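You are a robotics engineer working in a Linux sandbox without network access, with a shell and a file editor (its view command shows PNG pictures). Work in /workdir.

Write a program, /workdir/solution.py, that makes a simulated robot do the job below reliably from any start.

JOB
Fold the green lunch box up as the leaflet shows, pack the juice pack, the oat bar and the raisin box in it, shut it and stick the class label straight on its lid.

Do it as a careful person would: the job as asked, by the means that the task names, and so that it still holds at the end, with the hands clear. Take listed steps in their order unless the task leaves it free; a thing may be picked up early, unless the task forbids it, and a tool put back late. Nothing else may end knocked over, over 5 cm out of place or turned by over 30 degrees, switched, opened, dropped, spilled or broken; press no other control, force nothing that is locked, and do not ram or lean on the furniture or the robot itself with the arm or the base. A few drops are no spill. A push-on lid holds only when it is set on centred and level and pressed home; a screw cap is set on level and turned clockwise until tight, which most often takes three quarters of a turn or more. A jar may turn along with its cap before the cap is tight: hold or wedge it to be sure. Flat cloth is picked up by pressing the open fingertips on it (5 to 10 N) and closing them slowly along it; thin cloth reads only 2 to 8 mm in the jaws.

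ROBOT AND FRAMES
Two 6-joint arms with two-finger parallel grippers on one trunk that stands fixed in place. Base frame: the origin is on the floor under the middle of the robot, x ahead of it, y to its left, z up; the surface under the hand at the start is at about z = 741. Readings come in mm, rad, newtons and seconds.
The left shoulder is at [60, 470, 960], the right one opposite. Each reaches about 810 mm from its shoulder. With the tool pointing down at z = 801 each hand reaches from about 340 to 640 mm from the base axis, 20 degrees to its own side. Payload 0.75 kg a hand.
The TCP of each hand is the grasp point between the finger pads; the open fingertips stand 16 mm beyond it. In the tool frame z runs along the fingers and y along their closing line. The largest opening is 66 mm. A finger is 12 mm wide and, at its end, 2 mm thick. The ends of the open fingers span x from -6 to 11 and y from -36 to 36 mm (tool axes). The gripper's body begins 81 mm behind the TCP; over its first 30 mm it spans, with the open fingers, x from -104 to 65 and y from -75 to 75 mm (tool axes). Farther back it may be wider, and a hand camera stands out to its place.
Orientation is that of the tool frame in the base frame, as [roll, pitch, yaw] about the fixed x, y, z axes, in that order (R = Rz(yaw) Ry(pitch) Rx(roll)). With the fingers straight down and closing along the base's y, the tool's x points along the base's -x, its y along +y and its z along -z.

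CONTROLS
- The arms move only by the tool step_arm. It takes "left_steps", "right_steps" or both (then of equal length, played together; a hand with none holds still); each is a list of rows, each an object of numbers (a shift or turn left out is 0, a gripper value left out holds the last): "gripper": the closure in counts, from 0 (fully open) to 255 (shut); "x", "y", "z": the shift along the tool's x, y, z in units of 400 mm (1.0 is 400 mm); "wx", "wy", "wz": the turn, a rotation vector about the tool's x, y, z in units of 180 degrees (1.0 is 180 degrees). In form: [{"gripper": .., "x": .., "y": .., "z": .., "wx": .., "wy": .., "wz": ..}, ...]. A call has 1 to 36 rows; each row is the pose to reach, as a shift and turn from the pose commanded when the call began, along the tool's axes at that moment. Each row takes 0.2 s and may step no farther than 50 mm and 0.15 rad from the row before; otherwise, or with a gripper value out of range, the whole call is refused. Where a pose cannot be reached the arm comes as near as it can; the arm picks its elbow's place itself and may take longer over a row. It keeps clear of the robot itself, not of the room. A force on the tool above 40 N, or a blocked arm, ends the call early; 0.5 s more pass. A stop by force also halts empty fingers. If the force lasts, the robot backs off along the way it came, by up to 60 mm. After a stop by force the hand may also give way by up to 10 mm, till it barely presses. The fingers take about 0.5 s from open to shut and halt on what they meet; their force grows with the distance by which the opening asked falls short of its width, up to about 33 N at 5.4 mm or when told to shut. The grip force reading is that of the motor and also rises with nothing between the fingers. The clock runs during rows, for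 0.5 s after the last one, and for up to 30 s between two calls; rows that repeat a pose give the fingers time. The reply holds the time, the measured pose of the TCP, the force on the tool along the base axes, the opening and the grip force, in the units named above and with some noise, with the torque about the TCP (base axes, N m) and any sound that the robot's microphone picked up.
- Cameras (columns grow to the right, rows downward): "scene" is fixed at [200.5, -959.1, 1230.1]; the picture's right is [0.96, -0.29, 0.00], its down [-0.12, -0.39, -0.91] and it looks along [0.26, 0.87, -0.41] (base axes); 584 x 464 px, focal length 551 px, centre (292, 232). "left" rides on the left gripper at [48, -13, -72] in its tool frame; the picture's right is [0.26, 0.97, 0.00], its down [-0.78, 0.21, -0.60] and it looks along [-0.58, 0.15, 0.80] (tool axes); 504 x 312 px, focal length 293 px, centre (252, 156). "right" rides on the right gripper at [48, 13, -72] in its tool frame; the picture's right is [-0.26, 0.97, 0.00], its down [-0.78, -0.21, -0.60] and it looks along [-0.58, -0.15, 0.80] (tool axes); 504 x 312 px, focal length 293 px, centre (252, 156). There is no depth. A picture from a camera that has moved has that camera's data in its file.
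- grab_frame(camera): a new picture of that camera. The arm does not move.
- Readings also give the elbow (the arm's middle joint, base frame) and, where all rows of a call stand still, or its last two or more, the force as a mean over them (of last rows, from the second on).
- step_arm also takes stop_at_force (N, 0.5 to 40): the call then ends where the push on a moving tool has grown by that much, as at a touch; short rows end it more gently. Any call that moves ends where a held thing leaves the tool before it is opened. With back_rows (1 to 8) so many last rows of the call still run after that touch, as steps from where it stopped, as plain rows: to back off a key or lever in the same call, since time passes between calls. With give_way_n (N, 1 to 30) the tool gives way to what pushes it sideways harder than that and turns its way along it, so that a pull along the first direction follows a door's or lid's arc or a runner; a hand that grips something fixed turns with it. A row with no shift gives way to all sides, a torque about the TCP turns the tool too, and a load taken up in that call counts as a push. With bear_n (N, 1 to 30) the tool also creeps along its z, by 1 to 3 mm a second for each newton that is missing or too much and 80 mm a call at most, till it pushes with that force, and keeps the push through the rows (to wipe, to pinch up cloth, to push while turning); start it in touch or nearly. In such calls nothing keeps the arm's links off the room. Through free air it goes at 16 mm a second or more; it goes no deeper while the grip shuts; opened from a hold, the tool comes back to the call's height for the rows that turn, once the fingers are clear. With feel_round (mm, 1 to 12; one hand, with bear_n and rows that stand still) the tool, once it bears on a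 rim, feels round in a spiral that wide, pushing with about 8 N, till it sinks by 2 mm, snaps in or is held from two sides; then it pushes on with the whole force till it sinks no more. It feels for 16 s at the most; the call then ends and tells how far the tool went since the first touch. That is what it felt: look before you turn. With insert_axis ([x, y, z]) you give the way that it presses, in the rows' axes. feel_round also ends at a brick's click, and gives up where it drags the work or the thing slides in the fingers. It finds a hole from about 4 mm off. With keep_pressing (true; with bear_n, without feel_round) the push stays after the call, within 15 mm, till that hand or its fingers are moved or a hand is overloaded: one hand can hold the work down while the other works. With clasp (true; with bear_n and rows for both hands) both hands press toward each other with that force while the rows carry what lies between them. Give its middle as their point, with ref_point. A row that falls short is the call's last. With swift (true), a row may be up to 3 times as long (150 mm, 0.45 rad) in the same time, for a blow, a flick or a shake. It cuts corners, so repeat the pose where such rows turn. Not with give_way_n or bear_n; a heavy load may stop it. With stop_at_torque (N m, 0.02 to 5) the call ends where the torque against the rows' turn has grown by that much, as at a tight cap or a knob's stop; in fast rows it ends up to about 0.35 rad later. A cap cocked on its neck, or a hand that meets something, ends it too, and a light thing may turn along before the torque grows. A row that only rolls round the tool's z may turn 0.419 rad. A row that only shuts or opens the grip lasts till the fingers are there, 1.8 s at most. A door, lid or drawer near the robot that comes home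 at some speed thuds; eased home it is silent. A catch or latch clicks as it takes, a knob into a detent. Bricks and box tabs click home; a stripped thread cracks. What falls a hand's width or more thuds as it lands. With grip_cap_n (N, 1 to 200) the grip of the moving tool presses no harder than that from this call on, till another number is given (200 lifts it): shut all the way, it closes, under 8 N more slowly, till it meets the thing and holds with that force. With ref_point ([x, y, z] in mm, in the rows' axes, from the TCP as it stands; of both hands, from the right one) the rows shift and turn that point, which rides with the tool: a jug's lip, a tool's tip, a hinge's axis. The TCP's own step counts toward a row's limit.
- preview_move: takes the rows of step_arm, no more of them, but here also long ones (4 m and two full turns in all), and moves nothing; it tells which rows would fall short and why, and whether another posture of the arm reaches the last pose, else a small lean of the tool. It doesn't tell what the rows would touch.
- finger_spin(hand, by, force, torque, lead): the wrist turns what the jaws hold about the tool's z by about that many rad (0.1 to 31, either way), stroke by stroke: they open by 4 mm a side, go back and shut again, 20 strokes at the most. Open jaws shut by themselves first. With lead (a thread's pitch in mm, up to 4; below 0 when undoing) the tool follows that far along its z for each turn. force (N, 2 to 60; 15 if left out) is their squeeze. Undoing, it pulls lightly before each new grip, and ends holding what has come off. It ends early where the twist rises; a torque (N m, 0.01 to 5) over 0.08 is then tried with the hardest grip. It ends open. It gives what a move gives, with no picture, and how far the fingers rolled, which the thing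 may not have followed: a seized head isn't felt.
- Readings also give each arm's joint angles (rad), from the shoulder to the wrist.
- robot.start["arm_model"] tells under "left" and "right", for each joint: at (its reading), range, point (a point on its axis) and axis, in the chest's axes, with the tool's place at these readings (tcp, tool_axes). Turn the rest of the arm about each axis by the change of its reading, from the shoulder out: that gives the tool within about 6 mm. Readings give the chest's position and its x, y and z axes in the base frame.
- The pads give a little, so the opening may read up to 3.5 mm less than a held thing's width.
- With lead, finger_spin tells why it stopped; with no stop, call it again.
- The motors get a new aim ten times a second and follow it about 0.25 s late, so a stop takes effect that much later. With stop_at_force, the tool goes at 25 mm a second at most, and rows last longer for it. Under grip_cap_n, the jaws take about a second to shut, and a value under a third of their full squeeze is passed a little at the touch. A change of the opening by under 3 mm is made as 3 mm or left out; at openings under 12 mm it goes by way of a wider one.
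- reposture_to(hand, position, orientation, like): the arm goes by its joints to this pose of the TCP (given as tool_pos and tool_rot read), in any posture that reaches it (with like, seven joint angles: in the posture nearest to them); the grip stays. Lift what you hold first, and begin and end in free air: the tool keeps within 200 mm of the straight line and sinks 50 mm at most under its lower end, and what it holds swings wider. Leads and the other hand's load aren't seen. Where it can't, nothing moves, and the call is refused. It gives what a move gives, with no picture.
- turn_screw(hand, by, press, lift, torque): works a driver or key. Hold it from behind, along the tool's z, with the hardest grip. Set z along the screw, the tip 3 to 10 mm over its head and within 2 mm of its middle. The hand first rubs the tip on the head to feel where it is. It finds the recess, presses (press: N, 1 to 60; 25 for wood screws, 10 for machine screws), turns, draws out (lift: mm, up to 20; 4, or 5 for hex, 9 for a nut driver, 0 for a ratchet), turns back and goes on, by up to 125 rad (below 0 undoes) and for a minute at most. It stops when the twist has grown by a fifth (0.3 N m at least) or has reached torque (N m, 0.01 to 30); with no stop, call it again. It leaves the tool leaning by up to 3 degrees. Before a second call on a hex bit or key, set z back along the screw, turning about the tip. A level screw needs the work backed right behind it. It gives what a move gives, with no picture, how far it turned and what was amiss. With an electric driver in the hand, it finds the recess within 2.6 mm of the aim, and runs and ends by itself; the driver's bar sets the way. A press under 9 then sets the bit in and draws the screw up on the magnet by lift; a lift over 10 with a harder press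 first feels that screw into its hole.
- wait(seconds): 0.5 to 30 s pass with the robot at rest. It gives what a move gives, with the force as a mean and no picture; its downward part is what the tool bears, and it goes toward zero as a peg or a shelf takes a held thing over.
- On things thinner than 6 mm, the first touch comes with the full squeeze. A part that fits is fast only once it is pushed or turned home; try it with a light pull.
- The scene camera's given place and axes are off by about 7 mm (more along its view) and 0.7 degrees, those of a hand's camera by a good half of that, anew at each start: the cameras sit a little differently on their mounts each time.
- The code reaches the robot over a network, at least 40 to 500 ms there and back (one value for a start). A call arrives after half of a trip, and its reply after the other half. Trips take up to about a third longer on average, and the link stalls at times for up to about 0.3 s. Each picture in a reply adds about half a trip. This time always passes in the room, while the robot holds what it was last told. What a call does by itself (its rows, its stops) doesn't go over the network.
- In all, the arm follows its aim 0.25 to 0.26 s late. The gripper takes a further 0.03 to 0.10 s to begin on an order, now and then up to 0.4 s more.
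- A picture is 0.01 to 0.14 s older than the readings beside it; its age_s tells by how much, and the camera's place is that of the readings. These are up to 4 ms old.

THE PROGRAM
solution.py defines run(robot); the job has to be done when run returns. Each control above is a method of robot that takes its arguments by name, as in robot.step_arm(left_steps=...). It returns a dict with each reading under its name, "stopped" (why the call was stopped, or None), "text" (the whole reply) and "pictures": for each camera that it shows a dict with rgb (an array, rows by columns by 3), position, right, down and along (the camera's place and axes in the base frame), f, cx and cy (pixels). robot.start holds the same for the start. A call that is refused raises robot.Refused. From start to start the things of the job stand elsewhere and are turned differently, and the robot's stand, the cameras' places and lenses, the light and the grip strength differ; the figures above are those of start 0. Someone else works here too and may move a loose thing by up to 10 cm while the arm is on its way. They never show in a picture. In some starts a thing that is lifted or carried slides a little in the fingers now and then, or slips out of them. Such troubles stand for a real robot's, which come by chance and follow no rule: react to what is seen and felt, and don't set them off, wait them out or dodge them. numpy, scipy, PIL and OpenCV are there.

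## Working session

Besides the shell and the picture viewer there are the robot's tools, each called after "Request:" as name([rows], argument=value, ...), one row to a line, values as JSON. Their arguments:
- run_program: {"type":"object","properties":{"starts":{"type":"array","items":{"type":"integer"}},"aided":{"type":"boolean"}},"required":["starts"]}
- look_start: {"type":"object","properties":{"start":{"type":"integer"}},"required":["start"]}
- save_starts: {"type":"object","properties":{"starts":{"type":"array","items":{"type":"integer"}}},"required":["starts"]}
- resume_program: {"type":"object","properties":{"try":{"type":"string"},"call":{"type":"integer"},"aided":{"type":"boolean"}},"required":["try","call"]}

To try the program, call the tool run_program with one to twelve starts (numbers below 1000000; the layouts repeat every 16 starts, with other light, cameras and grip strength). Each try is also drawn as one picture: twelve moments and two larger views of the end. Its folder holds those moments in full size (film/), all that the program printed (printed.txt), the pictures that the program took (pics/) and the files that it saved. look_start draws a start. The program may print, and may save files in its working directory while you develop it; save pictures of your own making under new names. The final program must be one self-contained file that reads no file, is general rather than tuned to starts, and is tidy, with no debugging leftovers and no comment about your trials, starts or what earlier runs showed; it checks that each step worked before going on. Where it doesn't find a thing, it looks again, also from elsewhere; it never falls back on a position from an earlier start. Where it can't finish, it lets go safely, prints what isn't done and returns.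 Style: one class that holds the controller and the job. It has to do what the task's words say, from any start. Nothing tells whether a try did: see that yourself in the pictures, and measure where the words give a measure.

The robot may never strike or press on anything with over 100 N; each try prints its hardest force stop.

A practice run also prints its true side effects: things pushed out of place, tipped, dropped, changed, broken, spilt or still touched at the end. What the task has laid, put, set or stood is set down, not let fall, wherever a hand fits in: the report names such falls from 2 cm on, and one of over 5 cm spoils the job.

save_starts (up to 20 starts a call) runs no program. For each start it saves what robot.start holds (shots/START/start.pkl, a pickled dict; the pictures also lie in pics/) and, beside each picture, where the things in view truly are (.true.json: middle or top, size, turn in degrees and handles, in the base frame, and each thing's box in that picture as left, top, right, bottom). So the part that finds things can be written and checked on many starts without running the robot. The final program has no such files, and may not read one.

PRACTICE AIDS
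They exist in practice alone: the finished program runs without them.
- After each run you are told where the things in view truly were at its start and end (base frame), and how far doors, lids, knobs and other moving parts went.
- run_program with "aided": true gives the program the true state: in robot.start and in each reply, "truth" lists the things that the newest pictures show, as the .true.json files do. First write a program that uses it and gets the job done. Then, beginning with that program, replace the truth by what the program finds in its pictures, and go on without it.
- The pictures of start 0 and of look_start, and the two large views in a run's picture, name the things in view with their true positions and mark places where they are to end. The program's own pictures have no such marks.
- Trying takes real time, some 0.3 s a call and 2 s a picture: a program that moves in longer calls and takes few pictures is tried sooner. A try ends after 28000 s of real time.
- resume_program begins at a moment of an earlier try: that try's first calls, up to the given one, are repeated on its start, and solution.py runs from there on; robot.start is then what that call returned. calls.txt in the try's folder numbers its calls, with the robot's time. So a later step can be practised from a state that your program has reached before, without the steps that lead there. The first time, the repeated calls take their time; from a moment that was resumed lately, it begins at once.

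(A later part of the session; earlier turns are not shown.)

```bash
cd /workdir && dev/o.sh
```

```text
# 042_start12
begin 54 ear_legs ['left front ear'] left 148 -5 1
   now fr=71 lfe=72
begin 64 slide_legs [] left ('front', (35, -112.7), -90, np.float64(71.64862454962906)) 1
slid [  0.   0. -15.] to [423.5 210.4 290.4] {'handle': ('front', (35, -112.7), -90, np.float64(71.64862454962906)), 'flip': 1}
begin 72 heel_legs ['left'] left ear 53 -1
   now fr=71 lfe=71 lbe=15 lo=21
begin 81 slide_legs [] left ('front', (35, -112.7), -90, np.float64(68.35052149885118)) 1
slid [  0. -30.   0.] to [419.7 176.4 289. ] {'handle': ('front', (35, -112.7), -90, np.float64(68.35052149885118)), 'flip': 1}
begin 89 crease_legs ['left'] left 94 -1 0 -6
enter 92 w65.5 box [-4.  2.] 1 0 fr=68 ba=-0 lfe=71 lbe=15 lo=20 lt=0 li=0 [-4. -3. 10.]
grip 95 w1.8 box [1. 3.] 1 0 fr=68 ba=-0 lfe=71 lbe=15 lo=34 lt=1 li=0 [ 1.  2. -1.]
lead 98 w1.8 box [1. 3.] 1 0 fr=68 ba=-0 lfe=77 lbe=15 lo=63 lt=1 li=0 [-1. -0. -4.]
lead 101 w2.0 box [2. 4.] 2 0 fr=68 ba=0 lfe=83 lbe=15 lo=75 lt=1 li=0 [-4. -4.  4.]
lead 104 w2.0 box [2. 4.] 2 1 fr=68 ba=0 lfe=96 lbe=15 lo=93 lt=1 li=0 [-4. -3.  4.]
lead 107 w1.8 box [ 1. -0.] 0 0 fr=68 ba=-0 lfe=72 lbe=15 lo=48 lt=1 li=0 [-0.  1.  5.]
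   now fr=68 lfe=72 lbe=15 lo=46
== MARK creased 111 t 210.9 cpu 8
begin 113 slide_legs [] left ('front', (35, -112.7), -90, 80) 1
   now fr=78 lfe=72 lbe=15 lo=41
== MARK set 120 t 227.0 cpu 9
begin 122 slide_legs [] left ('front', (35, -112.7), -90, np.float64(77.9)) 1
slid [-30.  30. -15.] to [386.9 203.9 274.2] {'handle': ('front', (35, -112.7), -90, np.float64(77.9)), 'flip': 1}
begin 130 slide_legs [] left ('front', (35, -112.7), -90, np.float64(76.0)) 1
slid [-30.   0.   0.] to [363.4 204.9 274.5] {'handle': ('front', (35, -112.7), -90, np.float64(76.0)), 'flip': 1}
begin 138 side_legs ['left'] left -1 0 -6 152
== MARK ready 138 t 260.6 cpu 15
grip 142 w1.8 box [-3. -2.] 1 1 fr=76 ba=0 lfe=72 lbe=15 lo=41 lt=0 li=0 [-1.  0.  3.]
curl 145 w1.8 box [-8. -2.] -1 0 fr=72 ba=0 lfe=96 lbe=15 lo=92 lt=22 li=38 [-7. -4.  3.]
slack 148 w13.5 box [-6. -2.] 0 0 fr=72 ba=-0 lfe=100 lbe=15 lo=93 lt=26 li=44 [ 8.  5. -2.]
slack 151 w27.0 box [-6. -2.] 0 0 fr=72 ba=-0 lfe=97 lbe=15 lo=92 lt=29 li=56 [ 4.  5. -0.]
swap 154 w61.8 box [-4. -4.] 0 0 fr=72 ba=-0 lfe=87 lbe=15 lo=82 lt=28 li=72 [ 7.  4. -1.]
push 157 w54.5 box [-5. -4.] 0 0 fr=72 ba=-0 lfe=88 lbe=15 lo=86 lt=28 li=82 [ 6.  5. -2.]
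push 160 w49.5 box [-4. -4.] 0 0 fr=72 ba=0 lfe=89 lbe=15 lo=89 lt=28 li=92 [2. 1. 3.]
push 163 w43.2 box [-4. -4.] 0 0 fr=72 ba=0 lfe=89 lbe=15 lo=89 lt=28 li=108 [2. 1. 5.]
  ! 164 stopped in row 2 (left hand): the held thing left the tool
test:1254 roll:1244 move:1183 move:323 drive:298 Slipped('stopped in row 2 (left hand): the held thing left the tool; the commanded pose is now the measured one')
== MARK end 164 t 291.2 cpu 16
```

```bash
cd /workdir && cat >> /tmp/t.py <<'E'
def mv(j,way,**o):
    for _ in range(6):
        try: return j.move(way,**o)
        except Slipped: pass
E
cat /tmp/t.py - > /tmp/a.py <<'E'
def test(j):
    at=j.across('left outer',-6,-1,0,j.footing())
    st(j,'start')
    for p,w in (((-24,22),27),((-20,20),22),((-16,18),16),((-10,16),8),((-5,15),0)):
        mv(j,[at(vec(*p),90,w,INNER)],stride=4,dwell=3); st(j,'sq')
    j.reply=j.robot.wait(seconds=20); st(j,'wait')
    for l in (80,100,80,100,90):
        mv(j,[at(vec(-3.4,15),l,0)],dwell=1); st(j,'wiggle')
    j.mark('squeezed')
    mv(j,[at(vec(-3.4,15),90,45)],dwell=2); st(j,'open')
E
python dev/build.py 042 end < /tmp/a.py
```

```text
resume 042_start12 164
```

Request:
resume_program(try="042_start12", call=164, aided=true)

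```text
start 12: the program ran to its end; ended at 340 s after 38 calls; force stops 0; side effects: lunch box left inner is still touched; picture: runs/043_start12/film.png
truly, at the start (base frame, mm): green lunch box middle [413.0, 209.0, 737.0], turned -55.0 degrees; juice pack middle [436.0, -248.0, 750.0], turned -49.0 degrees; green lunch box inside top [416.0, 212.0, 738.0], turned -55.0 degrees; oat bar middle [576.0, -106.0, 744.0], turned 146.0 degrees; raisin box middle [448.0, -85.0, 744.0], turned 93.0 degrees; class label middle [435.0, 546.0, 811.0], turned -91.0 degrees; green lunch box left back ear middle [410.0, 353.0, 737.0], turned to 0.0 degrees (shut 90.0, open 0.0); green lunch box back wall middle [480.0, 257.0, 737.0], turned to -0.0 degrees (shut 90.0, open 0.0); green lunch box left outer wall middle [339.0, 313.0, 737.0], turned to -0.0 degrees (shut 90.0, open 0.0); green lunch box left wall top middle [320.0, 340.0, 737.0], turned to 0.0 degrees (shut 90.0, open 0.0); green lunch box left lid wing middle [484.0, 393.0, 737.0], turned to 0.0 degrees (shut 90.0, open 0.0); green lunch box lid middle [547.0, 305.0, 737.0], turned to -0.0 degrees (shut 90.0, open 0.0); green lunch box right front ear middle [415.0, 65.0, 737.0], turned to -0.0 degrees (shut 90.0, open 0.0); green lunch box left inner wall middle [302.0, 365.0, 737.0], turned to 0.0 degrees (shut 90.0, open 0.0); green lunch box left front ear middle [277.0, 259.0, 737.0], turned to -0.0 degrees (shut 90.0, open 0.0); green lunch box front wall middle [345.0, 161.0, 737.0], turned to 0.0 degrees (shut 90.0, open 0.0)
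truly, at the end (base frame, mm): green lunch box middle [366.0, 209.0, 737.0], turned -85.0 degrees; juice pack middle [436.0, -248.0, 750.0], turned -49.0 degrees; green lunch box inside top [370.0, 210.0, 738.0], turned -85.0 degrees; oat bar middle [576.0, -106.0, 744.0], turned 146.0 degrees; raisin box middle [448.0, -85.0, 744.0], turned 93.0 degrees; class label middle [435.0, 546.0, 811.0], turned -91.0 degrees; green lunch box left inner wall middle [360.0, 288.0, 776.0], turned to 101.7 degrees (shut 90.0, open 0.0); green lunch box left outer wall middle [358.0, 308.0, 766.0], turned to 87.9 degrees (shut 90.0, open 0.0); green lunch box left wall top middle [359.0, 307.0, 797.0], turned to 45.4 degrees (shut 90.0, open 0.0); green lunch box left front ear middle [324.0, 302.0, 768.0], turned to 89.0 degrees (shut 90.0, open 0.0); green lunch box left back ear middle [438.0, 333.0, 743.0], turned to 15.1 degrees (shut 90.0, open 0.0); green lunch box front wall middle [308.0, 205.0, 765.0], turned to 80.7 degrees (shut 90.0, open 0.0); green lunch box back wall middle [449.0, 216.0, 737.0], turned to 0.0 degrees (shut 90.0, open 0.0); green lunch box left lid wing middle [522.0, 330.0, 737.0], turned to 1.4 degrees (shut 90.0, open 0.0); green lunch box lid middle [530.0, 222.0, 737.0], turned to -0.0 degrees (shut 90.0, open 0.0); green lunch box right front ear middle [317.0, 86.0, 764.0], turned to -1.2 degrees (shut 90.0, open 0.0)
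truly, parts that move: green lunch box left back ear turns from 90 (shut) to 0 (open) degrees: 0 at the start, 0 to 15.4 on the way, 15.1 at the end; green lunch box back wall turns from 90 (shut) to 0 (open) degrees: -0 at the start, -0.1 to 1.6 on the way, 0 at the end; green lunch box left outer wall turns from 90 (shut) to 0 (open) degrees: -0 at the start, -0 to 93.1 on the way, 87.9 at the end; green lunch box left wall top turns from 90 (shut) to 0 (open) degrees: 0 at the start, 0 to 60.7 on the way, 45.4 at the end; green lunch box left lid wing turns from 90 (shut) to 0 (open) degrees: 0 at the start, 0 to 4.5 on the way, 1.4 at the end; green lunch box lid turns from 90 (shut) to 0 (open) degrees: -0 at the start, -0 to 0.6 on the way, -0 at the end; green lunch box right front ear turns from 90 (shut) to 0 (open) degrees: -0 at the start, -1.2 to -0 on the way, -1.2 at the end; green lunch box left inner wall turns from 90 (shut) to 0 (open) degrees: 0 at the start, 0 to 121.7 on the way, 101.7 at the end
```

```bash
cd /workdir && dev/o.sh
```

```text
# 043_start12
start 166 w32.5 box [-3. -3.] 0 0 fr=73 ba=-0 lfe=89 lbe=15 lo=90 lt=32 li=114 [1. 2. 4.]
sq 169 w29.2 box [-2. -3.] 0 0 fr=73 ba=-0 lfe=89 lbe=15 lo=90 lt=34 li=115 [ 1. -1.  4.]
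sq 172 w26.0 box [-2. -3.] 0 0 fr=74 ba=-0 lfe=89 lbe=15 lo=90 lt=37 li=115 [ 2. -1. 13.]
sq 175 w21.0 box [-2. -2.] 0 0 fr=74 ba=0 lfe=89 lbe=15 lo=90 lt=41 li=118 [-1. -3. 19.]
sq 178 w18.0 box [-1. -2.] 0 0 fr=75 ba=0 lfe=90 lbe=15 lo=90 lt=46 li=118 [-2. -4. 17.]
sq 181 w16.0 box [-1. -2.] 0 0 fr=76 ba=0 lfe=89 lbe=15 lo=90 lt=50 li=117 [-0. -2. 18.]
wait 184 w8.0 box [ 0. -0.] 0 1 fr=80 ba=-0 lfe=90 lbe=15 lo=90 lt=58 li=122 [-0. -0. 11.]
wiggle 187 w8.0 box [2. 1.] 0 10 fr=81 ba=2 lfe=90 lbe=15 lo=90 lt=58 li=121 [3. 5. 0.]
wiggle 190 w9.5 box [4. 3.] 1 0 fr=81 ba=0 lfe=90 lbe=15 lo=90 lt=61 li=119 [-4. -3.  8.]
wiggle 193 w8.0 box [3. 1.] 0 11 fr=81 ba=2 lfe=90 lbe=15 lo=90 lt=58 li=122 [ 3.  6. -1.]
wiggle 196 w9.5 box [3. 1.] 0 1 fr=81 ba=0 lfe=90 lbe=15 lo=90 lt=61 li=119 [-4. -3.  7.]
wiggle 199 w8.0 box [-1. -1.] 0 1 fr=81 ba=0 lfe=90 lbe=15 lo=90 lt=58 li=122 [2. 5. 1.]
== MARK squeezed 199 t 335.7 cpu 2
open 202 w45.5 box [-8. -1.] 0 0 fr=81 ba=0 lfe=89 lbe=15 lo=88 lt=45 li=102 [ 4.  6. -3.]
== MARK end 202 t 338.9 cpu 2
```

```bash
cd /workdir && cat /tmp/t.py - > /tmp/a.py <<'E'
def test(j):
    at=j.across('left outer',-6,-1,0,j.footing())
    for cap,z0,z1 in ((12,15,4),(20,30,6)):
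        mv(j,[at(vec(-4.4,z0),90,14)],stride=5,dwell=1); st(j,'up')
        mv(j,[at(vec(-3.4,z0),90,0)],dwell=6,grip_cap_n=cap); st(j,'cap')
        mv(j,[at(vec(-3.4,z1),90,0)],stride=2,push=cap*.7,dwell=2); st(j,'drag')
    j.mark('dragged')
    mv(j,[at(vec(-8.3,25),90,14,INNER)],stride=5,dwell=1,grip_cap_n=200); st(j,'up')
    for l in (105,120,135,145):
        w=vec(7.3+2*(l<130),35+2*(l>130))@polar(1,l-90)
        mv(j,[at(vec(-8.3,25),l,w,INNER)],stride=5,dwell=1); st(j,'lean')
    for f in (8,16,24):
        mv(j,[at(vec(-8.3,23),l,w,INNER)],stride=5,dwell=3,push=f); st(j,'push')
    j.reply=j.robot.wait(seconds=20); st(j,'wait')
    mv(j,[at(vec(-8.3,25),l,w,INNER)]); mv(j,[at(vec(-35,45),l,66,INNER)],stride=6,dwell=2); st(j,'open')
E
python dev/build.py 043 squeezed < /tmp/a.py
```

```text
resume 043_start12 199
```

Request:
resume_program(try="043_start12", call=199, aided=true)

```text
start 12: the program ran to its end; ended at 401 s after 49 calls; force stops 0; side effects: none; picture: runs/044_start12/film.png
truly, at the start (base frame, mm): green lunch box middle [413.0, 209.0, 737.0], turned -55.0 degrees; juice pack middle [436.0, -248.0, 750.0], turned -49.0 degrees; green lunch box inside top [416.0, 212.0, 738.0], turned -55.0 degrees; oat bar middle [576.0, -106.0, 744.0], turned 146.0 degrees; raisin box middle [448.0, -85.0, 744.0], turned 93.0 degrees; class label middle [435.0, 546.0, 811.0], turned -91.0 degrees; green lunch box left back ear middle [410.0, 353.0, 737.0], turned to 0.0 degrees (shut 90.0, open 0.0); green lunch box back wall middle [480.0, 257.0, 737.0], turned to -0.0 degrees (shut 90.0, open 0.0); green lunch box left outer wall middle [339.0, 313.0, 737.0], turned to -0.0 degrees (shut 90.0, open 0.0); green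 lunch box left wall top middle [320.0, 340.0, 737.0], turned to 0.0 degrees (shut 90.0, open 0.0); green lunch box left lid wing middle [484.0, 393.0, 737.0], turned to 0.0 degrees (shut 90.0, open 0.0); green lunch box lid middle [547.0, 305.0, 737.0], turned to -0.0 degrees (shut 90.0, open 0.0); green lunch box right front ear middle [415.0, 65.0, 737.0], turned to -0.0 degrees (shut 90.0, open 0.0); green lunch box left inner wall middle [302.0, 365.0, 737.0], turned to 0.0 degrees (shut 90.0, open 0.0); green lunch box left front ear middle [277.0, 259.0, 737.0], turned to -0.0 degrees (shut 90.0, open 0.0); green lunch box front wall middle [345.0, 161.0, 737.0], turned to 0.0 degrees (shut 90.0, open 0.0)
truly, at the end (base frame, mm): green lunch box middle [364.0, 215.0, 737.0], turned -86.0 degrees; juice pack middle [436.0, -248.0, 750.0], turned -49.0 degrees; green lunch box inside top [368.0, 215.0, 738.0], turned -86.0 degrees; oat bar middle [576.0, -106.0, 744.0], turned 146.0 degrees; raisin box middle [448.0, -85.0, 744.0], turned 93.0 degrees; class label middle [435.0, 546.0, 811.0], turned -91.0 degrees; green lunch box left inner wall middle [356.0, 322.0, 799.0], turned to 73.3 degrees (shut 90.0, open 0.0); green lunch box left front ear middle [320.0, 312.0, 769.0], turned to 77.4 degrees (shut 90.0, open 0.0); green lunch box left wall top middle [354.0, 349.0, 786.0], turned to 34.4 degrees (shut 90.0, open 0.0); green lunch box left outer wall middle [356.0, 331.0, 760.0], turned to 52.3 degrees (shut 90.0, open 0.0); green lunch box front wall middle [304.0, 211.0, 765.0], turned to 77.8 degrees (shut 90.0, open 0.0); green lunch box left back ear middle [437.0, 339.0, 743.0], turned to 14.9 degrees (shut 90.0, open 0.0); green lunch box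 back wall middle [447.0, 221.0, 737.0], turned to 0.0 degrees (shut 90.0, open 0.0); green lunch box left lid wing middle [521.0, 335.0, 737.0], turned to 1.3 degrees (shut 90.0, open 0.0); green lunch box lid middle [528.0, 227.0, 737.0], turned to -0.0 degrees (shut 90.0, open 0.0); green lunch box right front ear middle [313.0, 92.0, 764.0], turned to -1.1 degrees (shut 90.0, open 0.0)
truly, parts that move: green lunch box left back ear turns from 90 (shut) to 0 (open) degrees: 0 at the start, 0 to 15.1 on the way, 14.9 at the end; green lunch box back wall turns from 90 (shut) to 0 (open) degrees: -0 at the start, -0.2 to 1.6 on the way, 0 at the end; green lunch box left outer wall turns from 90 (shut) to 0 (open) degrees: -0 at the start, -0 to 90.5 on the way, 52.3 at the end; green lunch box left wall top turns from 90 (shut) to 0 (open) degrees: 0 at the start, 0 to 60.9 on the way, 34.4 at the end; green lunch box left lid wing turns from 90 (shut) to 0 (open) degrees: 0 at the start, 0 to 4.5 on the way, 1.3 at the end; green lunch box lid turns from 90 (shut) to 0 (open) degrees: -0 at the start, -0 to 0.6 on the way, -0 at the end; green lunch box right front ear turns from 90 (shut) to 0 (open) degrees: -0 at the start, -1.2 to -0 on the way, -1.1 at the end; green lunch box left inner wall turns from 90 (shut) to 0 (open) degrees: 0 at the start, 0 to 121.7 on the way, 73.3 at the end
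```

```bash
cd /workdir && dev/o.sh
```

```text
# 044_start12
up 202 w12.8 box [-1. -1.] 0 0 fr=81 ba=-0 lfe=90 lbe=15 lo=90 lt=53 li=120 [-2. -3. -1.]
cap 205 w8.0 box [ 0. -1.] 0 1 fr=81 ba=-0 lfe=90 lbe=15 lo=90 lt=58 li=122 [ 4.  6. -2.]
drag 208 w8.5 box [ 0. -1.] 0 0 fr=81 ba=0 lfe=90 lbe=15 lo=90 lt=61 li=119 [ 0.  1. 17.]
up 211 w13.0 box [-2. -4.] 0 5 fr=81 ba=-0 lfe=90 lbe=15 lo=90 lt=54 li=121 [-1. -0. -7.]
cap 214 w8.2 box [-1. -4.] 0 2 fr=81 ba=-0 lfe=90 lbe=15 lo=90 lt=60 li=120 [ 4.  6. -1.]
drag 217 w8.2 box [-2. -4.] 1 0 fr=81 ba=0 lfe=90 lbe=15 lo=90 lt=61 li=119 [-5. -7. 23.]
== MARK dragged 217 t 354.6 cpu 1
up 220 w13.5 box [-6. -5.] 0 4 fr=81 ba=-0 lfe=90 lbe=15 lo=90 lt=57 li=118 [ 2.  3. -5.]
lean 223 w17.0 box [-7. -3.] 0 4 fr=81 ba=-0 lfe=90 lbe=15 lo=90 lt=54 li=121 [-5. -5.  1.]
lean 226 w25.8 box [-3. -2.] 1 4 fr=81 ba=-0 lfe=90 lbe=15 lo=90 lt=55 li=121 [-5. -4.  1.]
lean 229 w31.5 box [ 0. -0.] 0 5 fr=81 ba=-0 lfe=90 lbe=15 lo=90 lt=59 li=120 [-6. -4.  4.]
lean 232 w35.2 box [-11.  -2.] 0 0 fr=80 ba=-0 lfe=89 lbe=15 lo=90 lt=50 li=110 [-6. -4.  4.]
push 235 w36.5 box [-11.  -2.] 0 0 fr=80 ba=-0 lfe=90 lbe=15 lo=90 lt=55 li=104 [-6. -4. 15.]
push 238 w37.5 box [-11.  -2.] 0 0 fr=80 ba=-0 lfe=89 lbe=15 lo=90 lt=58 li=102 [ 1. -1. 22.]
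push 241 w38.0 box [-11.  -2.] 0 0 fr=80 ba=-0 lfe=90 lbe=15 lo=90 lt=59 li=100 [ 2.  1. 30.]
wait 244 w38.0 box [-11.  -2.] 0 0 fr=80 ba=0 lfe=90 lbe=15 lo=90 lt=59 li=100 [ 2.  2. 30.]
open 248 w65.8 box [-14.  -3.] -1 0 fr=78 ba=0 lfe=77 lbe=15 lo=52 lt=34 li=73 [-0.  0. -5.]
== MARK end 248 t 399.8 cpu 2
```

```bash
cd /workdir && cat /tmp/t.py - > /tmp/a.py <<'E'
def test(j):
    def at(p,l,w,f=0): return j.across('left outer',-6,-1,0,j.footing())(vec(*p),l,w,f)
    mv(j,[at((-3.4,15),90,0)],dwell=3,grip_cap_n=5); st(j,'cap')
    home=j.state.copy()
    j.state=j.placed((250,215,-89)); mv(j,[at((-3.4,27),90,0)]); st(j,'near')
    for x in (238,232,226,220,212):
        j.state=j.placed((x,215,-89)); mv(j,[at((-3.4,27),90,0)],stride=4,dwell=1); st(j,'x%d'%x)
        if j.robot.truth['front wall']['now']>89: break
    j.state=home; mv(j,[at((-3.4,27),90,0),at((-3.4,15),90,0)]); st(j,'home'); j.mark('square')
    mv(j,[at((-3.4,10),90,0)],stride=2,push=5,dwell=2); st(j,'drag')
    mv(j,[at((-3.4,12),90,0)],dwell=3,grip_cap_n=200); st(j,'hard')
    mv(j,[at((-3.4,8),90,0)],stride=2,push=20,dwell=2); st(j,'drag')
    mv(j,[at((-3.4,12),90,0),at((-3.4,12),90,45)],dwell=2); st(j,'open')
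E
python dev/build.py 043 squeezed < /tmp/a.py
```

```text
resume 043_start12 199
```

Request:
resume_program(try="043_start12", call=199, aided=true)

```text
start 12: the program ran to its end; ended at 364 s after 36 calls; force stops 0; side effects: lunch box left inner is still touched; picture: runs/045_start12/film.png
truly, at the start (base frame, mm): green lunch box middle [413.0, 209.0, 737.0], turned -55.0 degrees; juice pack middle [436.0, -248.0, 750.0], turned -49.0 degrees; green lunch box inside top [416.0, 212.0, 738.0], turned -55.0 degrees; oat bar middle [576.0, -106.0, 744.0], turned 146.0 degrees; raisin box middle [448.0, -85.0, 744.0], turned 93.0 degrees; class label middle [435.0, 546.0, 811.0], turned -91.0 degrees; green lunch box left back ear middle [410.0, 353.0, 737.0], turned to 0.0 degrees (shut 90.0, open 0.0); green lunch box back wall middle [480.0, 257.0, 737.0], turned to -0.0 degrees (shut 90.0, open 0.0); green lunch box left outer wall middle [339.0, 313.0, 737.0], turned to -0.0 degrees (shut 90.0, open 0.0); green lunch box left wall top middle [320.0, 340.0, 737.0], turned to 0.0 degrees (shut 90.0, open 0.0); green lunch box left lid wing middle [484.0, 393.0, 737.0], turned to 0.0 degrees (shut 90.0, open 0.0); green lunch box lid middle [547.0, 305.0, 737.0], turned to -0.0 degrees (shut 90.0, open 0.0); green lunch box right front ear middle [415.0, 65.0, 737.0], turned to -0.0 degrees (shut 90.0, open 0.0); green lunch box left inner wall middle [302.0, 365.0, 737.0], turned to 0.0 degrees (shut 90.0, open 0.0); green lunch box left front ear middle [277.0, 259.0, 737.0], turned to -0.0 degrees (shut 90.0, open 0.0); green lunch box front wall middle [345.0, 161.0, 737.0], turned to 0.0 degrees (shut 90.0, open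 0.0)
truly, at the end (base frame, mm): green lunch box middle [380.0, 214.0, 737.0], turned -87.0 degrees; juice pack middle [436.0, -248.0, 750.0], turned -49.0 degrees; green lunch box inside top [384.0, 214.0, 738.0], turned -87.0 degrees; oat bar middle [576.0, -106.0, 744.0], turned 146.0 degrees; raisin box middle [448.0, -85.0, 744.0], turned 93.0 degrees; class label middle [435.0, 546.0, 811.0], turned -91.0 degrees; green lunch box left inner wall middle [376.0, 293.0, 777.0], turned to 101.9 degrees (shut 90.0, open 0.0); green lunch box left outer wall middle [375.0, 313.0, 766.0], turned to 87.7 degrees (shut 90.0, open 0.0); green lunch box left front ear middle [341.0, 307.0, 768.0], turned to 89.0 degrees (shut 90.0, open 0.0); green lunch box left wall top middle [375.0, 312.0, 797.0], turned to 45.0 degrees (shut 90.0, open 0.0); green lunch box front wall middle [322.0, 211.0, 765.0], turned to 81.6 degrees (shut 90.0, open 0.0); green lunch box left back ear middle [456.0, 336.0, 743.0], turned to 15.1 degrees (shut 90.0, open 0.0); green lunch box back wall middle [463.0, 218.0, 737.0], turned to -0.0 degrees (shut 90.0, open 0.0); green lunch box left lid wing middle [539.0, 331.0, 737.0], turned to 1.4 degrees (shut 90.0, open 0.0); green lunch box lid middle [545.0, 223.0, 737.0], turned to 0.1 degrees (shut 90.0, open 0.0); green lunch box right front ear middle [328.0, 92.0, 764.0], turned to -1.2 degrees (shut 90.0, open 0.0)
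truly, parts that move: green lunch box left back ear turns from 90 (shut) to 0 (open) degrees: 0 at the start, 0 to 15.1 on the way, 15.1 at the end; green lunch box back wall turns from 90 (shut) to 0 (open) degrees: -0 at the start, -0 to 3.5 on the way, -0 at the end; green lunch box left outer wall turns from 90 (shut) to 0 (open) degrees: -0 at the start, -0 to 90.4 on the way, 87.7 at the end; green lunch box left wall top turns from 90 (shut) to 0 (open) degrees: 0 at the start, 0 to 60.5 on the way, 45 at the end; green lunch box left lid wing turns from 90 (shut) to 0 (open) degrees: 0 at the start, 0 to 1.4 on the way, 1.4 at the end; green lunch box lid turns from 90 (shut) to 0 (open) degrees: -0 at the start, -0 to 1.8 on the way, 0.1 at the end; green lunch box right front ear turns from 90 (shut) to 0 (open) degrees: -0 at the start, -1.2 to -0 on the way, -1.2 at the end; green lunch box left inner wall turns from 90 (shut) to 0 (open) degrees: 0 at the start, 0 to 121.6 on the way, 101.9 at the end
```

```bash
cd /workdir && dev/o.sh
```

```text
# 045_start12
cap 202 w8.8 box [-1. -0.] 0 0 fr=81 ba=0 lfe=90 lbe=15 lo=90 lt=59 li=120 [3. 5. 0.]
near 205 w8.8 box [-1. -3.] 1 0 fr=81 ba=0 lfe=90 lbe=15 lo=90 lt=59 li=120 [ 3.  5. -4.]
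x238 208 w8.8 box [-1.  3.] 1 0 fr=81 ba=0 lfe=90 lbe=15 lo=90 lt=59 li=120 [ 3.  9. -7.]
x232 211 w9.0 box [-1.  8.] 1 1 fr=81 ba=0 lfe=90 lbe=15 lo=90 lt=60 li=120 [  3.  11. -10.]
x226 214 w9.0 box [ 1. 11.] 1 3 fr=81 ba=1 lfe=90 lbe=15 lo=90 lt=60 li=120 [ 2. 10. -7.]
x220 217 w9.0 box [ 1. 16.] 1 5 fr=82 ba=3 lfe=90 lbe=15 lo=90 lt=60 li=120 [ 2. 10. -5.]
x212 220 w9.0 box [ 1. 24.] 1 5 fr=82 ba=4 lfe=90 lbe=15 lo=90 lt=60 li=120 [ 4. 12. -4.]
home 223 w9.2 box [-4. 13.] 0 0 fr=82 ba=-0 lfe=90 lbe=15 lo=90 lt=60 li=120 [-3. -5. 10.]
== MARK square 223 t 353.9 cpu 1
drag 226 w9.0 box [-4. 13.] 0 0 fr=82 ba=-0 lfe=90 lbe=15 lo=90 lt=60 li=119 [-1. -2. 10.]
hard 229 w8.0 box [-2. 15.] 0 0 fr=82 ba=0 lfe=90 lbe=15 lo=90 lt=60 li=119 [ 0.  0. -7.]
drag 232 w8.0 box [-3. 14.] 0 0 fr=82 ba=0 lfe=90 lbe=15 lo=90 lt=60 li=119 [-0. -3. 29.]
open 235 w45.2 box [-12.  13.] -2 0 fr=82 ba=-0 lfe=89 lbe=15 lo=88 lt=45 li=102 [-1. -1. -5.]
== MARK end 235 t 363.3 cpu 2
```

```bash
cd /workdir && python - <<'E'
import sys; sys.path.insert(0,'dev')
from ed import *
put('60','''
    def top_legs(self, side, peak, **place):
        """Takes a side wall with the fingertips on its narrow top, and bends the middle crease alone."""
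        at = self.across(f'{side} outer', **place)
        outer, top = self.angle(f'{side} outer'), self.angle(f'{side} top')
        rest = self.spring_back(peak)

        def holding(outer, top, opening=0, out=1.5):
            return at(polar(58, outer) + polar(out, outer + top), outer + top, opening)

        return dict(enter=[holding(outer, top, 50, 110), holding(outer, top, 40, 75), holding(outer, top, 30)],
                    grip=[holding(outer, top, 8), holding(outer, top)],
                    lead=[holding(*angles) for angles in through((outer, top), (72, 20), (70, peak), (70, peak), (outer, rest))],
                    leave=[holding(outer, rest, 14), holding(outer, rest, 36), holding(outer, rest, 40, 80), holding(outer, rest, OPEN, 115)])
''')
sub('60',"(88, 17, 15, 0), (85, curl - 105, 20, 0), (85, 60, 25, 25), (85, 60, 35, 100)","(82, curl - 95, 13, 0), (85, 72, 13, 25), (88, 78, 14, 100)")
sub('60',"[pushing((85, 60, 35), 78, 5), pushing((85, 60, 37), 104, 5), pushing((85, 60, 40), 104, 62)]","[pushing((88, 78, 14), 78, 5), pushing((88, 80, 14), 104, 5), pushing((89, 81, 15), 104, 62)]")
sub('60',"[pushing((88, 62, 50), 96), pushing((90, 65, 60), 90), pushing((90, 70, 70), 90), pushing((90, 78, 78), 90)]","[pushing((90, 85, 27), 96), pushing((90, 85, 40), 90), pushing((90, 85, 55), 90), pushing((90, 85, 71), 90)]")
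E
sed -i 's/        j.move(way,\*\*o); st(j,tag,side)/        mv(j,way,**o); st(j,tag,side)\n        if tag=="squeeze": j.mark("squeezed")/; s/; mv=j.carried_by/; mo=j.carried_by/; s/(mk,V,mv)/(mk,V,mo)/' /tmp/t.py
cat >> /tmp/t.py <<'E'
def top(j,side,V):
    mk=partial(j.top_legs,side); mo=j.carried_by(side+' outer')
    if MOCK: j.why(mk,V,mo)
    L=j.begin(mk,V,mo)
    j.move(L['enter'],stride=12); st(j,'enter',side); j.move(L['grip'],stride=8,dwell=2); st(j,'grip',side)
    k=int(np.argmax([apply(inv(j.footing()),p[:3,3])[0]*-SIDES[side] for p,_ in L['lead']]))
    for a,b in ((0,k+1),(k+1,99)): j.move(L['lead'][a:b]); st(j,'lead',side)
    j.move(L['leave']); j.state=j.bent({side+' top':j.spring_back(j.variant['peak'])}); j.review([([side+' outer'],10,80),([side+' top'],10,80)],slide=12); j.angles()
E
cat /tmp/t.py - > /tmp/a.py <<'E'
def test(j):
    j.cheat=True
    top(j,'left',choices(peak=(92,),flip=(1,-1),pitch=(0,),along=(-6,))); j.mark('topped')
    roll(j,'left',choices(flip=(-1,1),pitch=(0,),y=(-6,),curl=(160,152)))
E
python dev/build.py 042 ready < /tmp/a.py && python dev/mock.py 12 | grep -v " box \[" | grep -v "^[0-9 -][0-9 ][0-9 ] "
```

```text
resume 042_start12 138
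START 12 cpu 1 pics 35
begin 140 top_legs ['left'] left 92 -1 0 -6
   now fr=76 lfe=72 lbe=15 lo=41
== MARK topped 156 t 13.6 cpu 1
begin 158 side_legs ['left'] left -1 0 -6 152
== MARK ready 158 t 13.8 cpu 1
== MARK squeezed 189 t 29.6 cpu 1
== MARK end 192 t 30.6 cpu 1
```

Request:
resume_program(try="042_start12", call=138, aided=true)

```text
start 12: the program ran to its end; ended at 322 s after 55 calls; force stops 0; side effects: lunch box left side is still touched; lunch box left inner is still touched; picture: runs/046_start12/film.png
truly, at the start (base frame, mm): green lunch box middle [413.0, 209.0, 737.0], turned -55.0 degrees; juice pack middle [436.0, -248.0, 750.0], turned -49.0 degrees; green lunch box inside top [416.0, 212.0, 738.0], turned -55.0 degrees; oat bar middle [576.0, -106.0, 744.0], turned 146.0 degrees; raisin box middle [448.0, -85.0, 744.0], turned 93.0 degrees; class label middle [435.0, 546.0, 811.0], turned -91.0 degrees; green lunch box left back ear middle [410.0, 353.0, 737.0], turned to 0.0 degrees (shut 90.0, open 0.0); green lunch box back wall middle [480.0, 257.0, 737.0], turned to -0.0 degrees (shut 90.0, open 0.0); green lunch box left outer wall middle [339.0, 313.0, 737.0], turned to -0.0 degrees (shut 90.0, open 0.0); green lunch box left wall top middle [320.0, 340.0, 737.0], turned to 0.0 degrees (shut 90.0, open 0.0); green lunch box left lid wing middle [484.0, 393.0, 737.0], turned to 0.0 degrees (shut 90.0, open 0.0); green lunch box lid middle [547.0, 305.0, 737.0], turned to -0.0 degrees (shut 90.0, open 0.0); green lunch box right front ear middle [415.0, 65.0, 737.0], turned to -0.0 degrees (shut 90.0, open 0.0); green lunch box left inner wall middle [302.0, 365.0, 737.0], turned to 0.0 degrees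 (shut 90.0, open 0.0); green lunch box left front ear middle [277.0, 259.0, 737.0], turned to -0.0 degrees (shut 90.0, open 0.0); green lunch box front wall middle [345.0, 161.0, 737.0], turned to 0.0 degrees (shut 90.0, open 0.0)
truly, at the end (base frame, mm): green lunch box middle [361.0, 225.0, 798.0], turned -88.0 degrees; juice pack middle [436.0, -248.0, 750.0], turned -49.0 degrees; green lunch box inside top [365.0, 225.0, 799.0], turned -88.0 degrees; oat bar middle [576.0, -106.0, 744.0], turned 146.0 degrees; raisin box middle [448.0, -85.0, 744.0], turned 93.0 degrees; class label middle [435.0, 546.0, 811.0], turned -91.0 degrees; green lunch box left inner wall middle [364.0, 288.0, 858.0], turned to 90.1 degrees (shut 90.0, open 0.0); green lunch box left wall top middle [366.0, 305.0, 881.0], turned to 47.6 degrees (shut 90.0, open 0.0); green lunch box left outer wall middle [362.0, 314.0, 851.0], turned to 87.8 degrees (shut 90.0, open 0.0); green lunch box left front ear middle [325.0, 307.0, 859.0], turned to 88.8 degrees (shut 90.0, open 0.0); green lunch box left back ear middle [438.0, 344.0, 822.0], turned to 15.1 degrees (shut 90.0, open 0.0); green lunch box front wall middle [305.0, 214.0, 833.0], turned to 75.3 degrees (shut 90.0, open 0.0); green lunch box back wall middle [443.0, 232.0, 786.0], turned to -0.0 degrees (shut 90.0, open 0.0); green lunch box left lid wing middle [520.0, 342.0, 803.0], turned to 1.3 degrees (shut 90.0, open 0.0); green lunch box lid middle [523.0, 238.0, 775.0], turned to -0.0 degrees (shut 90.0, open 0.0); green lunch box right front ear middle [309.0, 100.0, 802.0], turned to -1.2 degrees (shut 90.0, open 0.0)
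truly, parts that move: green lunch box left back ear turns from 90 (shut) to 0 (open) degrees: 0 at the start, 0 to 15.4 on the way, 15.1 at the end; green lunch box back wall turns from 90 (shut) to 0 (open) degrees: -0 at the start, -0.1 to 0.4 on the way, -0 at the end; green lunch box left outer wall turns from 90 (shut) to 0 (open) degrees: -0 at the start, -0 to 94.7 on the way, 87.8 at the end; green lunch box left wall top turns from 90 (shut) to 0 (open) degrees: 0 at the start, 0 to 82.6 on the way, 47.6 at the end; green lunch box left lid wing turns from 90 (shut) to 0 (open) degrees: 0 at the start, 0 to 1.4 on the way, 1.3 at the end; green lunch box lid turns from 90 (shut) to 0 (open) degrees: -0 at the start, -0 to 0.6 on the way, -0 at the end; green lunch box right front ear turns from 90 (shut) to 0 (open) degrees: -0 at the start, -1.2 to -0 on the way, -1.2 at the end; green lunch box left inner wall turns from 90 (shut) to 0 (open) degrees: 0 at the start, 0 to 117.2 on the way, 90.1 at the end
```

```bash
cd /workdir && dev/o.sh
```

```text
# 046_start12
begin 140 top_legs ['left'] left 92 -1 0 -6
enter 143 w30.0 box [-4. -3.] 1 0 fr=76 ba=-0 lfe=72 lbe=15 lo=41 lt=1 li=0 [-1. -1.  4.]
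grip 146 w2.0 box [-4. -3.] 1 0 fr=76 ba=0 lfe=72 lbe=15 lo=41 lt=1 li=0 [ 1. -2.  3.]
lead 149 w2.2 box [-9. -4.] 0 0 fr=72 ba=0 lfe=85 lbe=15 lo=77 lt=83 li=2 [-6. -4.  3.]
lead 152 w2.0 box [-4. -2.] 1 0 fr=72 ba=0 lfe=72 lbe=15 lo=42 lt=44 li=2 [ 4.  6. -4.]
   now fr=72 lfe=72 lbe=15 lo=42 lt=43
== MARK topped 156 t 282.5 cpu 3
begin 158 side_legs ['left'] left -1 0 -6 152
== MARK ready 158 t 286.3 cpu 3
grip 162 w1.8 box [-3.  2.] 0 0 fr=72 ba=0 lfe=72 lbe=15 lo=43 lt=42 li=1 [0. 0. 2.]
curl 165 w1.8 box [2. 2.] 0 1 fr=72 ba=-0 lfe=84 lbe=15 lo=76 lt=68 li=6 [-7. -5.  2.]
slack 168 w12.5 box [6. 2.] 0 0 fr=72 ba=-0 lfe=85 lbe=15 lo=78 lt=80 li=7 [ 9.  6. -4.]
slack 171 w26.8 box [6. 2.] 0 0 fr=72 ba=-0 lfe=99 lbe=15 lo=84 lt=73 li=19 [5. 5. 2.]
swap 174 w61.8 box [-1.  2.] -1 0 fr=72 ba=0 lfe=100 lbe=15 lo=86 lt=67 li=30 [6. 5. 0.]
push 177 w55.5 box [-4.  1.] -1 0 fr=73 ba=0 lfe=108 lbe=15 lo=91 lt=50 li=58 [5. 4. 1.]
push 180 w50.8 box [-4.  1.] -1 0 fr=74 ba=0 lfe=110 lbe=15 lo=94 lt=37 li=81 [4. 4. 3.]
push 183 w43.8 box [-4.  1.] -1 0 fr=73 ba=-0 lfe=91 lbe=15 lo=89 lt=51 li=85 [2. 3. 5.]
  ! 184 stopped in row 2 (left hand): the held thing left the tool
push 187 w33.8 box [-6.  2.] 0 0 fr=74 ba=0 lfe=89 lbe=15 lo=89 lt=44 li=104 [-1. -3.  3.]
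squeeze 190 w18.2 box [-3.  4.] 0 0 fr=75 ba=0 lfe=89 lbe=15 lo=90 lt=48 li=117 [ 1. -2. 14.]
== MARK squeezed 190 t 318.3 cpu 4
leave 193 w35.8 box [-25.  -2.] -3 17 fr=75 ba=-0 lfe=89 lbe=15 lo=88 lt=48 li=90 [-1.  0. -6.]
== MARK end 193 t 321.5 cpu 4
```

```bash
cd /workdir && sed -i "s/'%s=%.0f'%(abbr(n),T\[TN\[n\]\]\['now'\])/'%s=%.1f'%(abbr(n),T[TN[n]]['now'])/" /tmp/t.py && cat /tmp/t.py - > /tmp/a.py <<'E'
def test(j):
    def at(p,l,w,f=0): return j.across('left outer',-6,-1,0,j.footing())(vec(*p),l,w,f)
    for k in range(5):
        j.reply=j.robot.wait(seconds=(3,5,10,30,30)[k]); st(j,'wait')
    j.mark('closed')
    for k in range(3):
        mv(j,[at((-6,15),90,18)],dwell=1); st(j,'ease')
        mv(j,[at((-1,15),90,0)],dwell=3); st(j,'shut')
    mv(j,[at((-1,15),90,0)],dwell=3,grip_cap_n=4); st(j,'cap')
    mv(j,[at((-1,5),90,0)],stride=2,dwell=3,push=20); st(j,'drag'); print(apply(inv(j.footing())@j.tool(),TIP))
    mv(j,[at((-1,10),90,0),at((-3.4,10),90,45)],dwell=2,grip_cap_n=200); st(j,'open')
E
python dev/build.py 046 squeezed < /tmp/a.py
```

```text
resume 046_start12 190
```

Request:
resume_program(try="046_start12", call=190, aided=true)

```text
start 12: the program ran to its end; ended at 424 s after 42 calls; force stops 0; side effects: lunch box left side is still touched; lunch box left inner is still touched; picture: runs/047_start12/film.png
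truly, at the start (base frame, mm): green lunch box middle [413.0, 209.0, 737.0], turned -55.0 degrees; juice pack middle [436.0, -248.0, 750.0], turned -49.0 degrees; green lunch box inside top [416.0, 212.0, 738.0], turned -55.0 degrees; oat bar middle [576.0, -106.0, 744.0], turned 146.0 degrees; raisin box middle [448.0, -85.0, 744.0], turned 93.0 degrees; class label middle [435.0, 546.0, 811.0], turned -91.0 degrees; green lunch box left back ear middle [410.0, 353.0, 737.0], turned to 0.0 degrees (shut 90.0, open 0.0); green lunch box back wall middle [480.0, 257.0, 737.0], turned to -0.0 degrees (shut 90.0, open 0.0); green lunch box left outer wall middle [339.0, 313.0, 737.0], turned to -0.0 degrees (shut 90.0, open 0.0); green lunch box left wall top middle [320.0, 340.0, 737.0], turned to 0.0 degrees (shut 90.0, open 0.0); green lunch box left lid wing middle [484.0, 393.0, 737.0], turned to 0.0 degrees (shut 90.0, open 0.0); green lunch box lid middle [547.0, 305.0, 737.0], turned to -0.0 degrees (shut 90.0, open 0.0); green lunch box right front ear middle [415.0, 65.0, 737.0], turned to -0.0 degrees (shut 90.0, open 0.0); green lunch box left inner wall middle [302.0, 365.0, 737.0], turned to 0.0 degrees (shut 90.0, open 0.0); green lunch box left front ear middle [277.0, 259.0, 737.0], turned to -0.0 degrees (shut 90.0, open 0.0); green lunch box front wall middle [345.0, 161.0, 737.0], turned to 0.0 degrees (shut 90.0, open 0.0)
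truly, at the end (base frame, mm): green lunch box middle [370.0, 218.0, 737.0], turned -86.0 degrees; juice pack middle [436.0, -248.0, 750.0], turned -49.0 degrees; green lunch box inside top [374.0, 218.0, 738.0], turned -86.0 degrees; oat bar middle [576.0, -106.0, 744.0], turned 146.0 degrees; raisin box middle [448.0, -85.0, 744.0], turned 93.0 degrees; class label middle [435.0, 546.0, 811.0], turned -91.0 degrees; green lunch box left inner wall middle [365.0, 294.0, 779.0], turned to 85.8 degrees (shut 90.0, open 0.0); green lunch box left outer wall middle [364.0, 318.0, 766.0], turned to 86.2 degrees (shut 90.0, open 0.0); green lunch box left front ear middle [329.0, 311.0, 768.0], turned to 88.6 degrees (shut 90.0, open 0.0); green lunch box left wall top middle [364.0, 317.0, 797.0], turned to 51.9 degrees (shut 90.0, open 0.0); green lunch box front wall middle [312.0, 214.0, 765.0], turned to 81.2 degrees (shut 90.0, open 0.0); green lunch box left back ear middle [444.0, 341.0, 743.0], turned to 15.0 degrees (shut 90.0, open 0.0); green lunch box back wall middle [453.0, 223.0, 737.0], turned to -0.0 degrees (shut 90.0, open 0.0); green lunch box left lid wing middle [528.0, 336.0, 737.0], turned to 1.2 degrees (shut 90.0, open 0.0); green lunch box lid middle [534.0, 228.0, 737.0], turned to 0.0 degrees (shut 90.0, open 0.0); green lunch box right front ear middle [319.0, 96.0, 764.0], turned to -1.2 degrees (shut 90.0, open 0.0)
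truly, parts that move: green lunch box left back ear turns from 90 (shut) to 0 (open) degrees: 0 at the start, 0 to 15.1 on the way, 15 at the end; green lunch box back wall turns from 90 (shut) to 0 (open) degrees: -0 at the start, -0.1 to 0.3 on the way, -0 at the end; green lunch box left outer wall turns from 90 (shut) to 0 (open) degrees: -0 at the start, -0 to 94.7 on the way, 86.2 at the end; green lunch box left wall top turns from 90 (shut) to 0 (open) degrees: 0 at the start, 0 to 82.6 on the way, 51.9 at the end; green lunch box left lid wing turns from 90 (shut) to 0 (open) degrees: 0 at the start, 0 to 1.3 on the way, 1.2 at the end; green lunch box lid turns from 90 (shut) to 0 (open) degrees: -0 at the start, -0 to 0.1 on the way, 0 at the end; green lunch box right front ear turns from 90 (shut) to 0 (open) degrees: -0 at the start, -1.2 to -0 on the way, -1.2 at the end; green lunch box left inner wall turns from 90 (shut) to 0 (open) degrees: 0 at the start, 0 to 124.7 on the way, 85.8 at the end
```

```bash
cd /workdir && dev/o.sh
```

```text
# 047_start12
wait 193 w11.5 box [-2.  5.] 0 1 fr=76.4 ba=-0.0 lfe=89.9 lbe=15.1 lo=90.5 lt=54.9 li=124.3 [ 1. -2. 10.]
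wait 196 w8.0 box [-1.  6.] 0 1 fr=78.6 ba=-0.0 lfe=89.9 lbe=15.1 lo=90.4 lt=56.0 li=123.3 [1. 0. 9.]
wait 199 w8.0 box [-1.  6.] 0 1 fr=80.4 ba=-0.0 lfe=89.9 lbe=15.1 lo=90.4 lt=57.6 li=121.9 [0. 2. 4.]
wait 202 w8.0 box [-1.  6.] 0 1 fr=80.9 ba=-0.0 lfe=89.9 lbe=15.1 lo=90.4 lt=58.7 li=120.8 [1. 0. 4.]
wait 205 w8.0 box [-2.  6.] 0 1 fr=81.0 ba=-0.0 lfe=89.9 lbe=15.0 lo=90.4 lt=59.3 li=120.3 [ 0. -0.  4.]
== MARK closed 205 t 403.3 cpu 1
ease 208 w18.2 box [-3.  5.] 0 0 fr=81.0 ba=-0.0 lfe=89.4 lbe=15.0 lo=89.4 lt=59.1 li=108.6 [-4. -5.  1.]
shut 211 w8.0 box [-4.  6.] 0 0 fr=81.1 ba=-0.0 lfe=89.7 lbe=15.0 lo=90.3 lt=63.0 li=116.8 [ 3.  4. -4.]
ease 214 w18.2 box [-3.  5.] 0 0 fr=81.1 ba=-0.0 lfe=89.4 lbe=15.0 lo=89.4 lt=60.1 li=107.5 [-4. -5.  1.]
shut 217 w8.0 box [-4.  6.] 0 0 fr=81.2 ba=0.0 lfe=89.7 lbe=15.0 lo=90.2 lt=63.6 li=116.2 [ 5.  6. -5.]
ease 220 w18.2 box [-4.  6.] 0 0 fr=81.2 ba=-0.0 lfe=89.4 lbe=15.0 lo=89.4 lt=59.8 li=107.8 [-5. -4.  2.]
shut 223 w8.0 box [-4.  7.] 0 0 fr=81.2 ba=0.0 lfe=89.7 lbe=15.0 lo=90.2 lt=63.8 li=116.0 [ 5.  5. -5.]
cap 226 w8.8 box [-4.  7.] 0 0 fr=81.3 ba=0.0 lfe=89.7 lbe=15.0 lo=90.2 lt=63.7 li=116.0 [ 2.  3. -5.]
drag 229 w9.2 box [-6.  5.] 0 0 fr=81.4 ba=-0.0 lfe=89.7 lbe=15.0 lo=90.1 lt=65.1 li=114.8 [2. 2. 7.]
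[-98.6  -5.7   6. ]
open 232 w45.0 box [-17.   6.] -1 0 fr=81.2 ba=-0.0 lfe=88.6 lbe=15.0 lo=86.2 lt=51.9 li=85.8 [-2. -2.  0.]
== MARK end 232 t 423.4 cpu 2
```

```bash
cd /workdir && cat /tmp/t.py - > /tmp/a.py <<'E'
def test(j):
    def at(p,l,w,f=0,y=-6,pitch=0): return j.across('left outer',y,-1,pitch,j.footing())(vec(*p),l,w,f)
    T=inv(j.footing())@at((0,10),90,0,pitch=-30)[0]; print(T)
    mv(j,[at((0,15),90,0)],dwell=3,grip_cap_n=4)
    mv(j,[at((0,3),90,0)],dwell=1,push=6); st(j,'down')
    for p in (20,30,36,42,48):
        mv(j,[at((0,2),90,0,y=0,pitch=-p)],dwell=1,push=6); st(j,'pitch%d'%p); print(apply(inv(j.footing())@j.tool(),TIP))
E
python dev/build.py 047 closed < /tmp/a.py; python dev/mock.py 12 | grep -v " box \[" 
```

```text
resume 047_start12 205
START 12 cpu 0 pics 12
[[  0.   -1.    0.  -98.2]
 [ -0.9  -0.    0.5 -11.8]
 [ -0.5  -0.   -0.9  29.1]
 [  0.    0.    0.    1. ]]
[-95.2   1.1  11.1]
[-99.9  -2.1   4.4]
[-99.8  -2.2   4.9]
[-99.8  -2.2   5.3]
[-99.8  -2.2   5.7]
== MARK end 224 t 4.6 cpu 1
```

```bash
cd /workdir && cat /tmp/t.py - > /tmp/a.py <<'E'
def test(j):
    def at(p,l,w,f=0,y=-6,pitch=0): return j.across('left outer',y,-1,pitch,j.footing())(vec(*p),l,w,f)
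    mv(j,[at((-3,15),90,14)],dwell=1)
    mv(j,[at((-3,12),90,14,y=-30)],dwell=1,stride=4); st(j,'over')
    mv(j,[at((-3,30),90,14,y=-35,pitch=48)],dwell=1,stride=4); st(j,'pitched')
    for z,f in ((22,0),(16,5),(10,12),(8,20)):
        mv(j,[at((-3,z),90,14,y=-35,pitch=48)],dwell=1,push=f,stride=3); st(j,'z%d'%z); print(apply(inv(j.footing())@j.tool(),TIP))
        if j.reply['left_contact_force'][2]>22: break
    j.mark('pressing')
    for k in range(3):
        j.reply=j.robot.wait(seconds=(5,15,30)[k]); st(j,'wait')
    mv(j,[at((-1,z),90,0,y=-35,pitch=48)],dwell=3,push=f); st(j,'shut'); j.mark('shut')
    mv(j,[at((-1,25),90,45,y=-35,pitch=48)],dwell=3); st(j,'open')
E
python dev/build.py 047 closed < /tmp/a.py; python dev/mock.py 12 | grep -v " box \[" 
```

```text
resume 047_start12 205
START 12 cpu 0 pics 22
[-93.  -30.5  29.8]
[-94.9 -30.3  20.7]
[-95.9 -30.1  10.8]
[-97.3 -30.1   4.4]
== MARK pressing 224 t 6.4 cpu 1
== MARK shut 236 t 7.2 cpu 1
== MARK end 239 t 8.4 cpu 1
```

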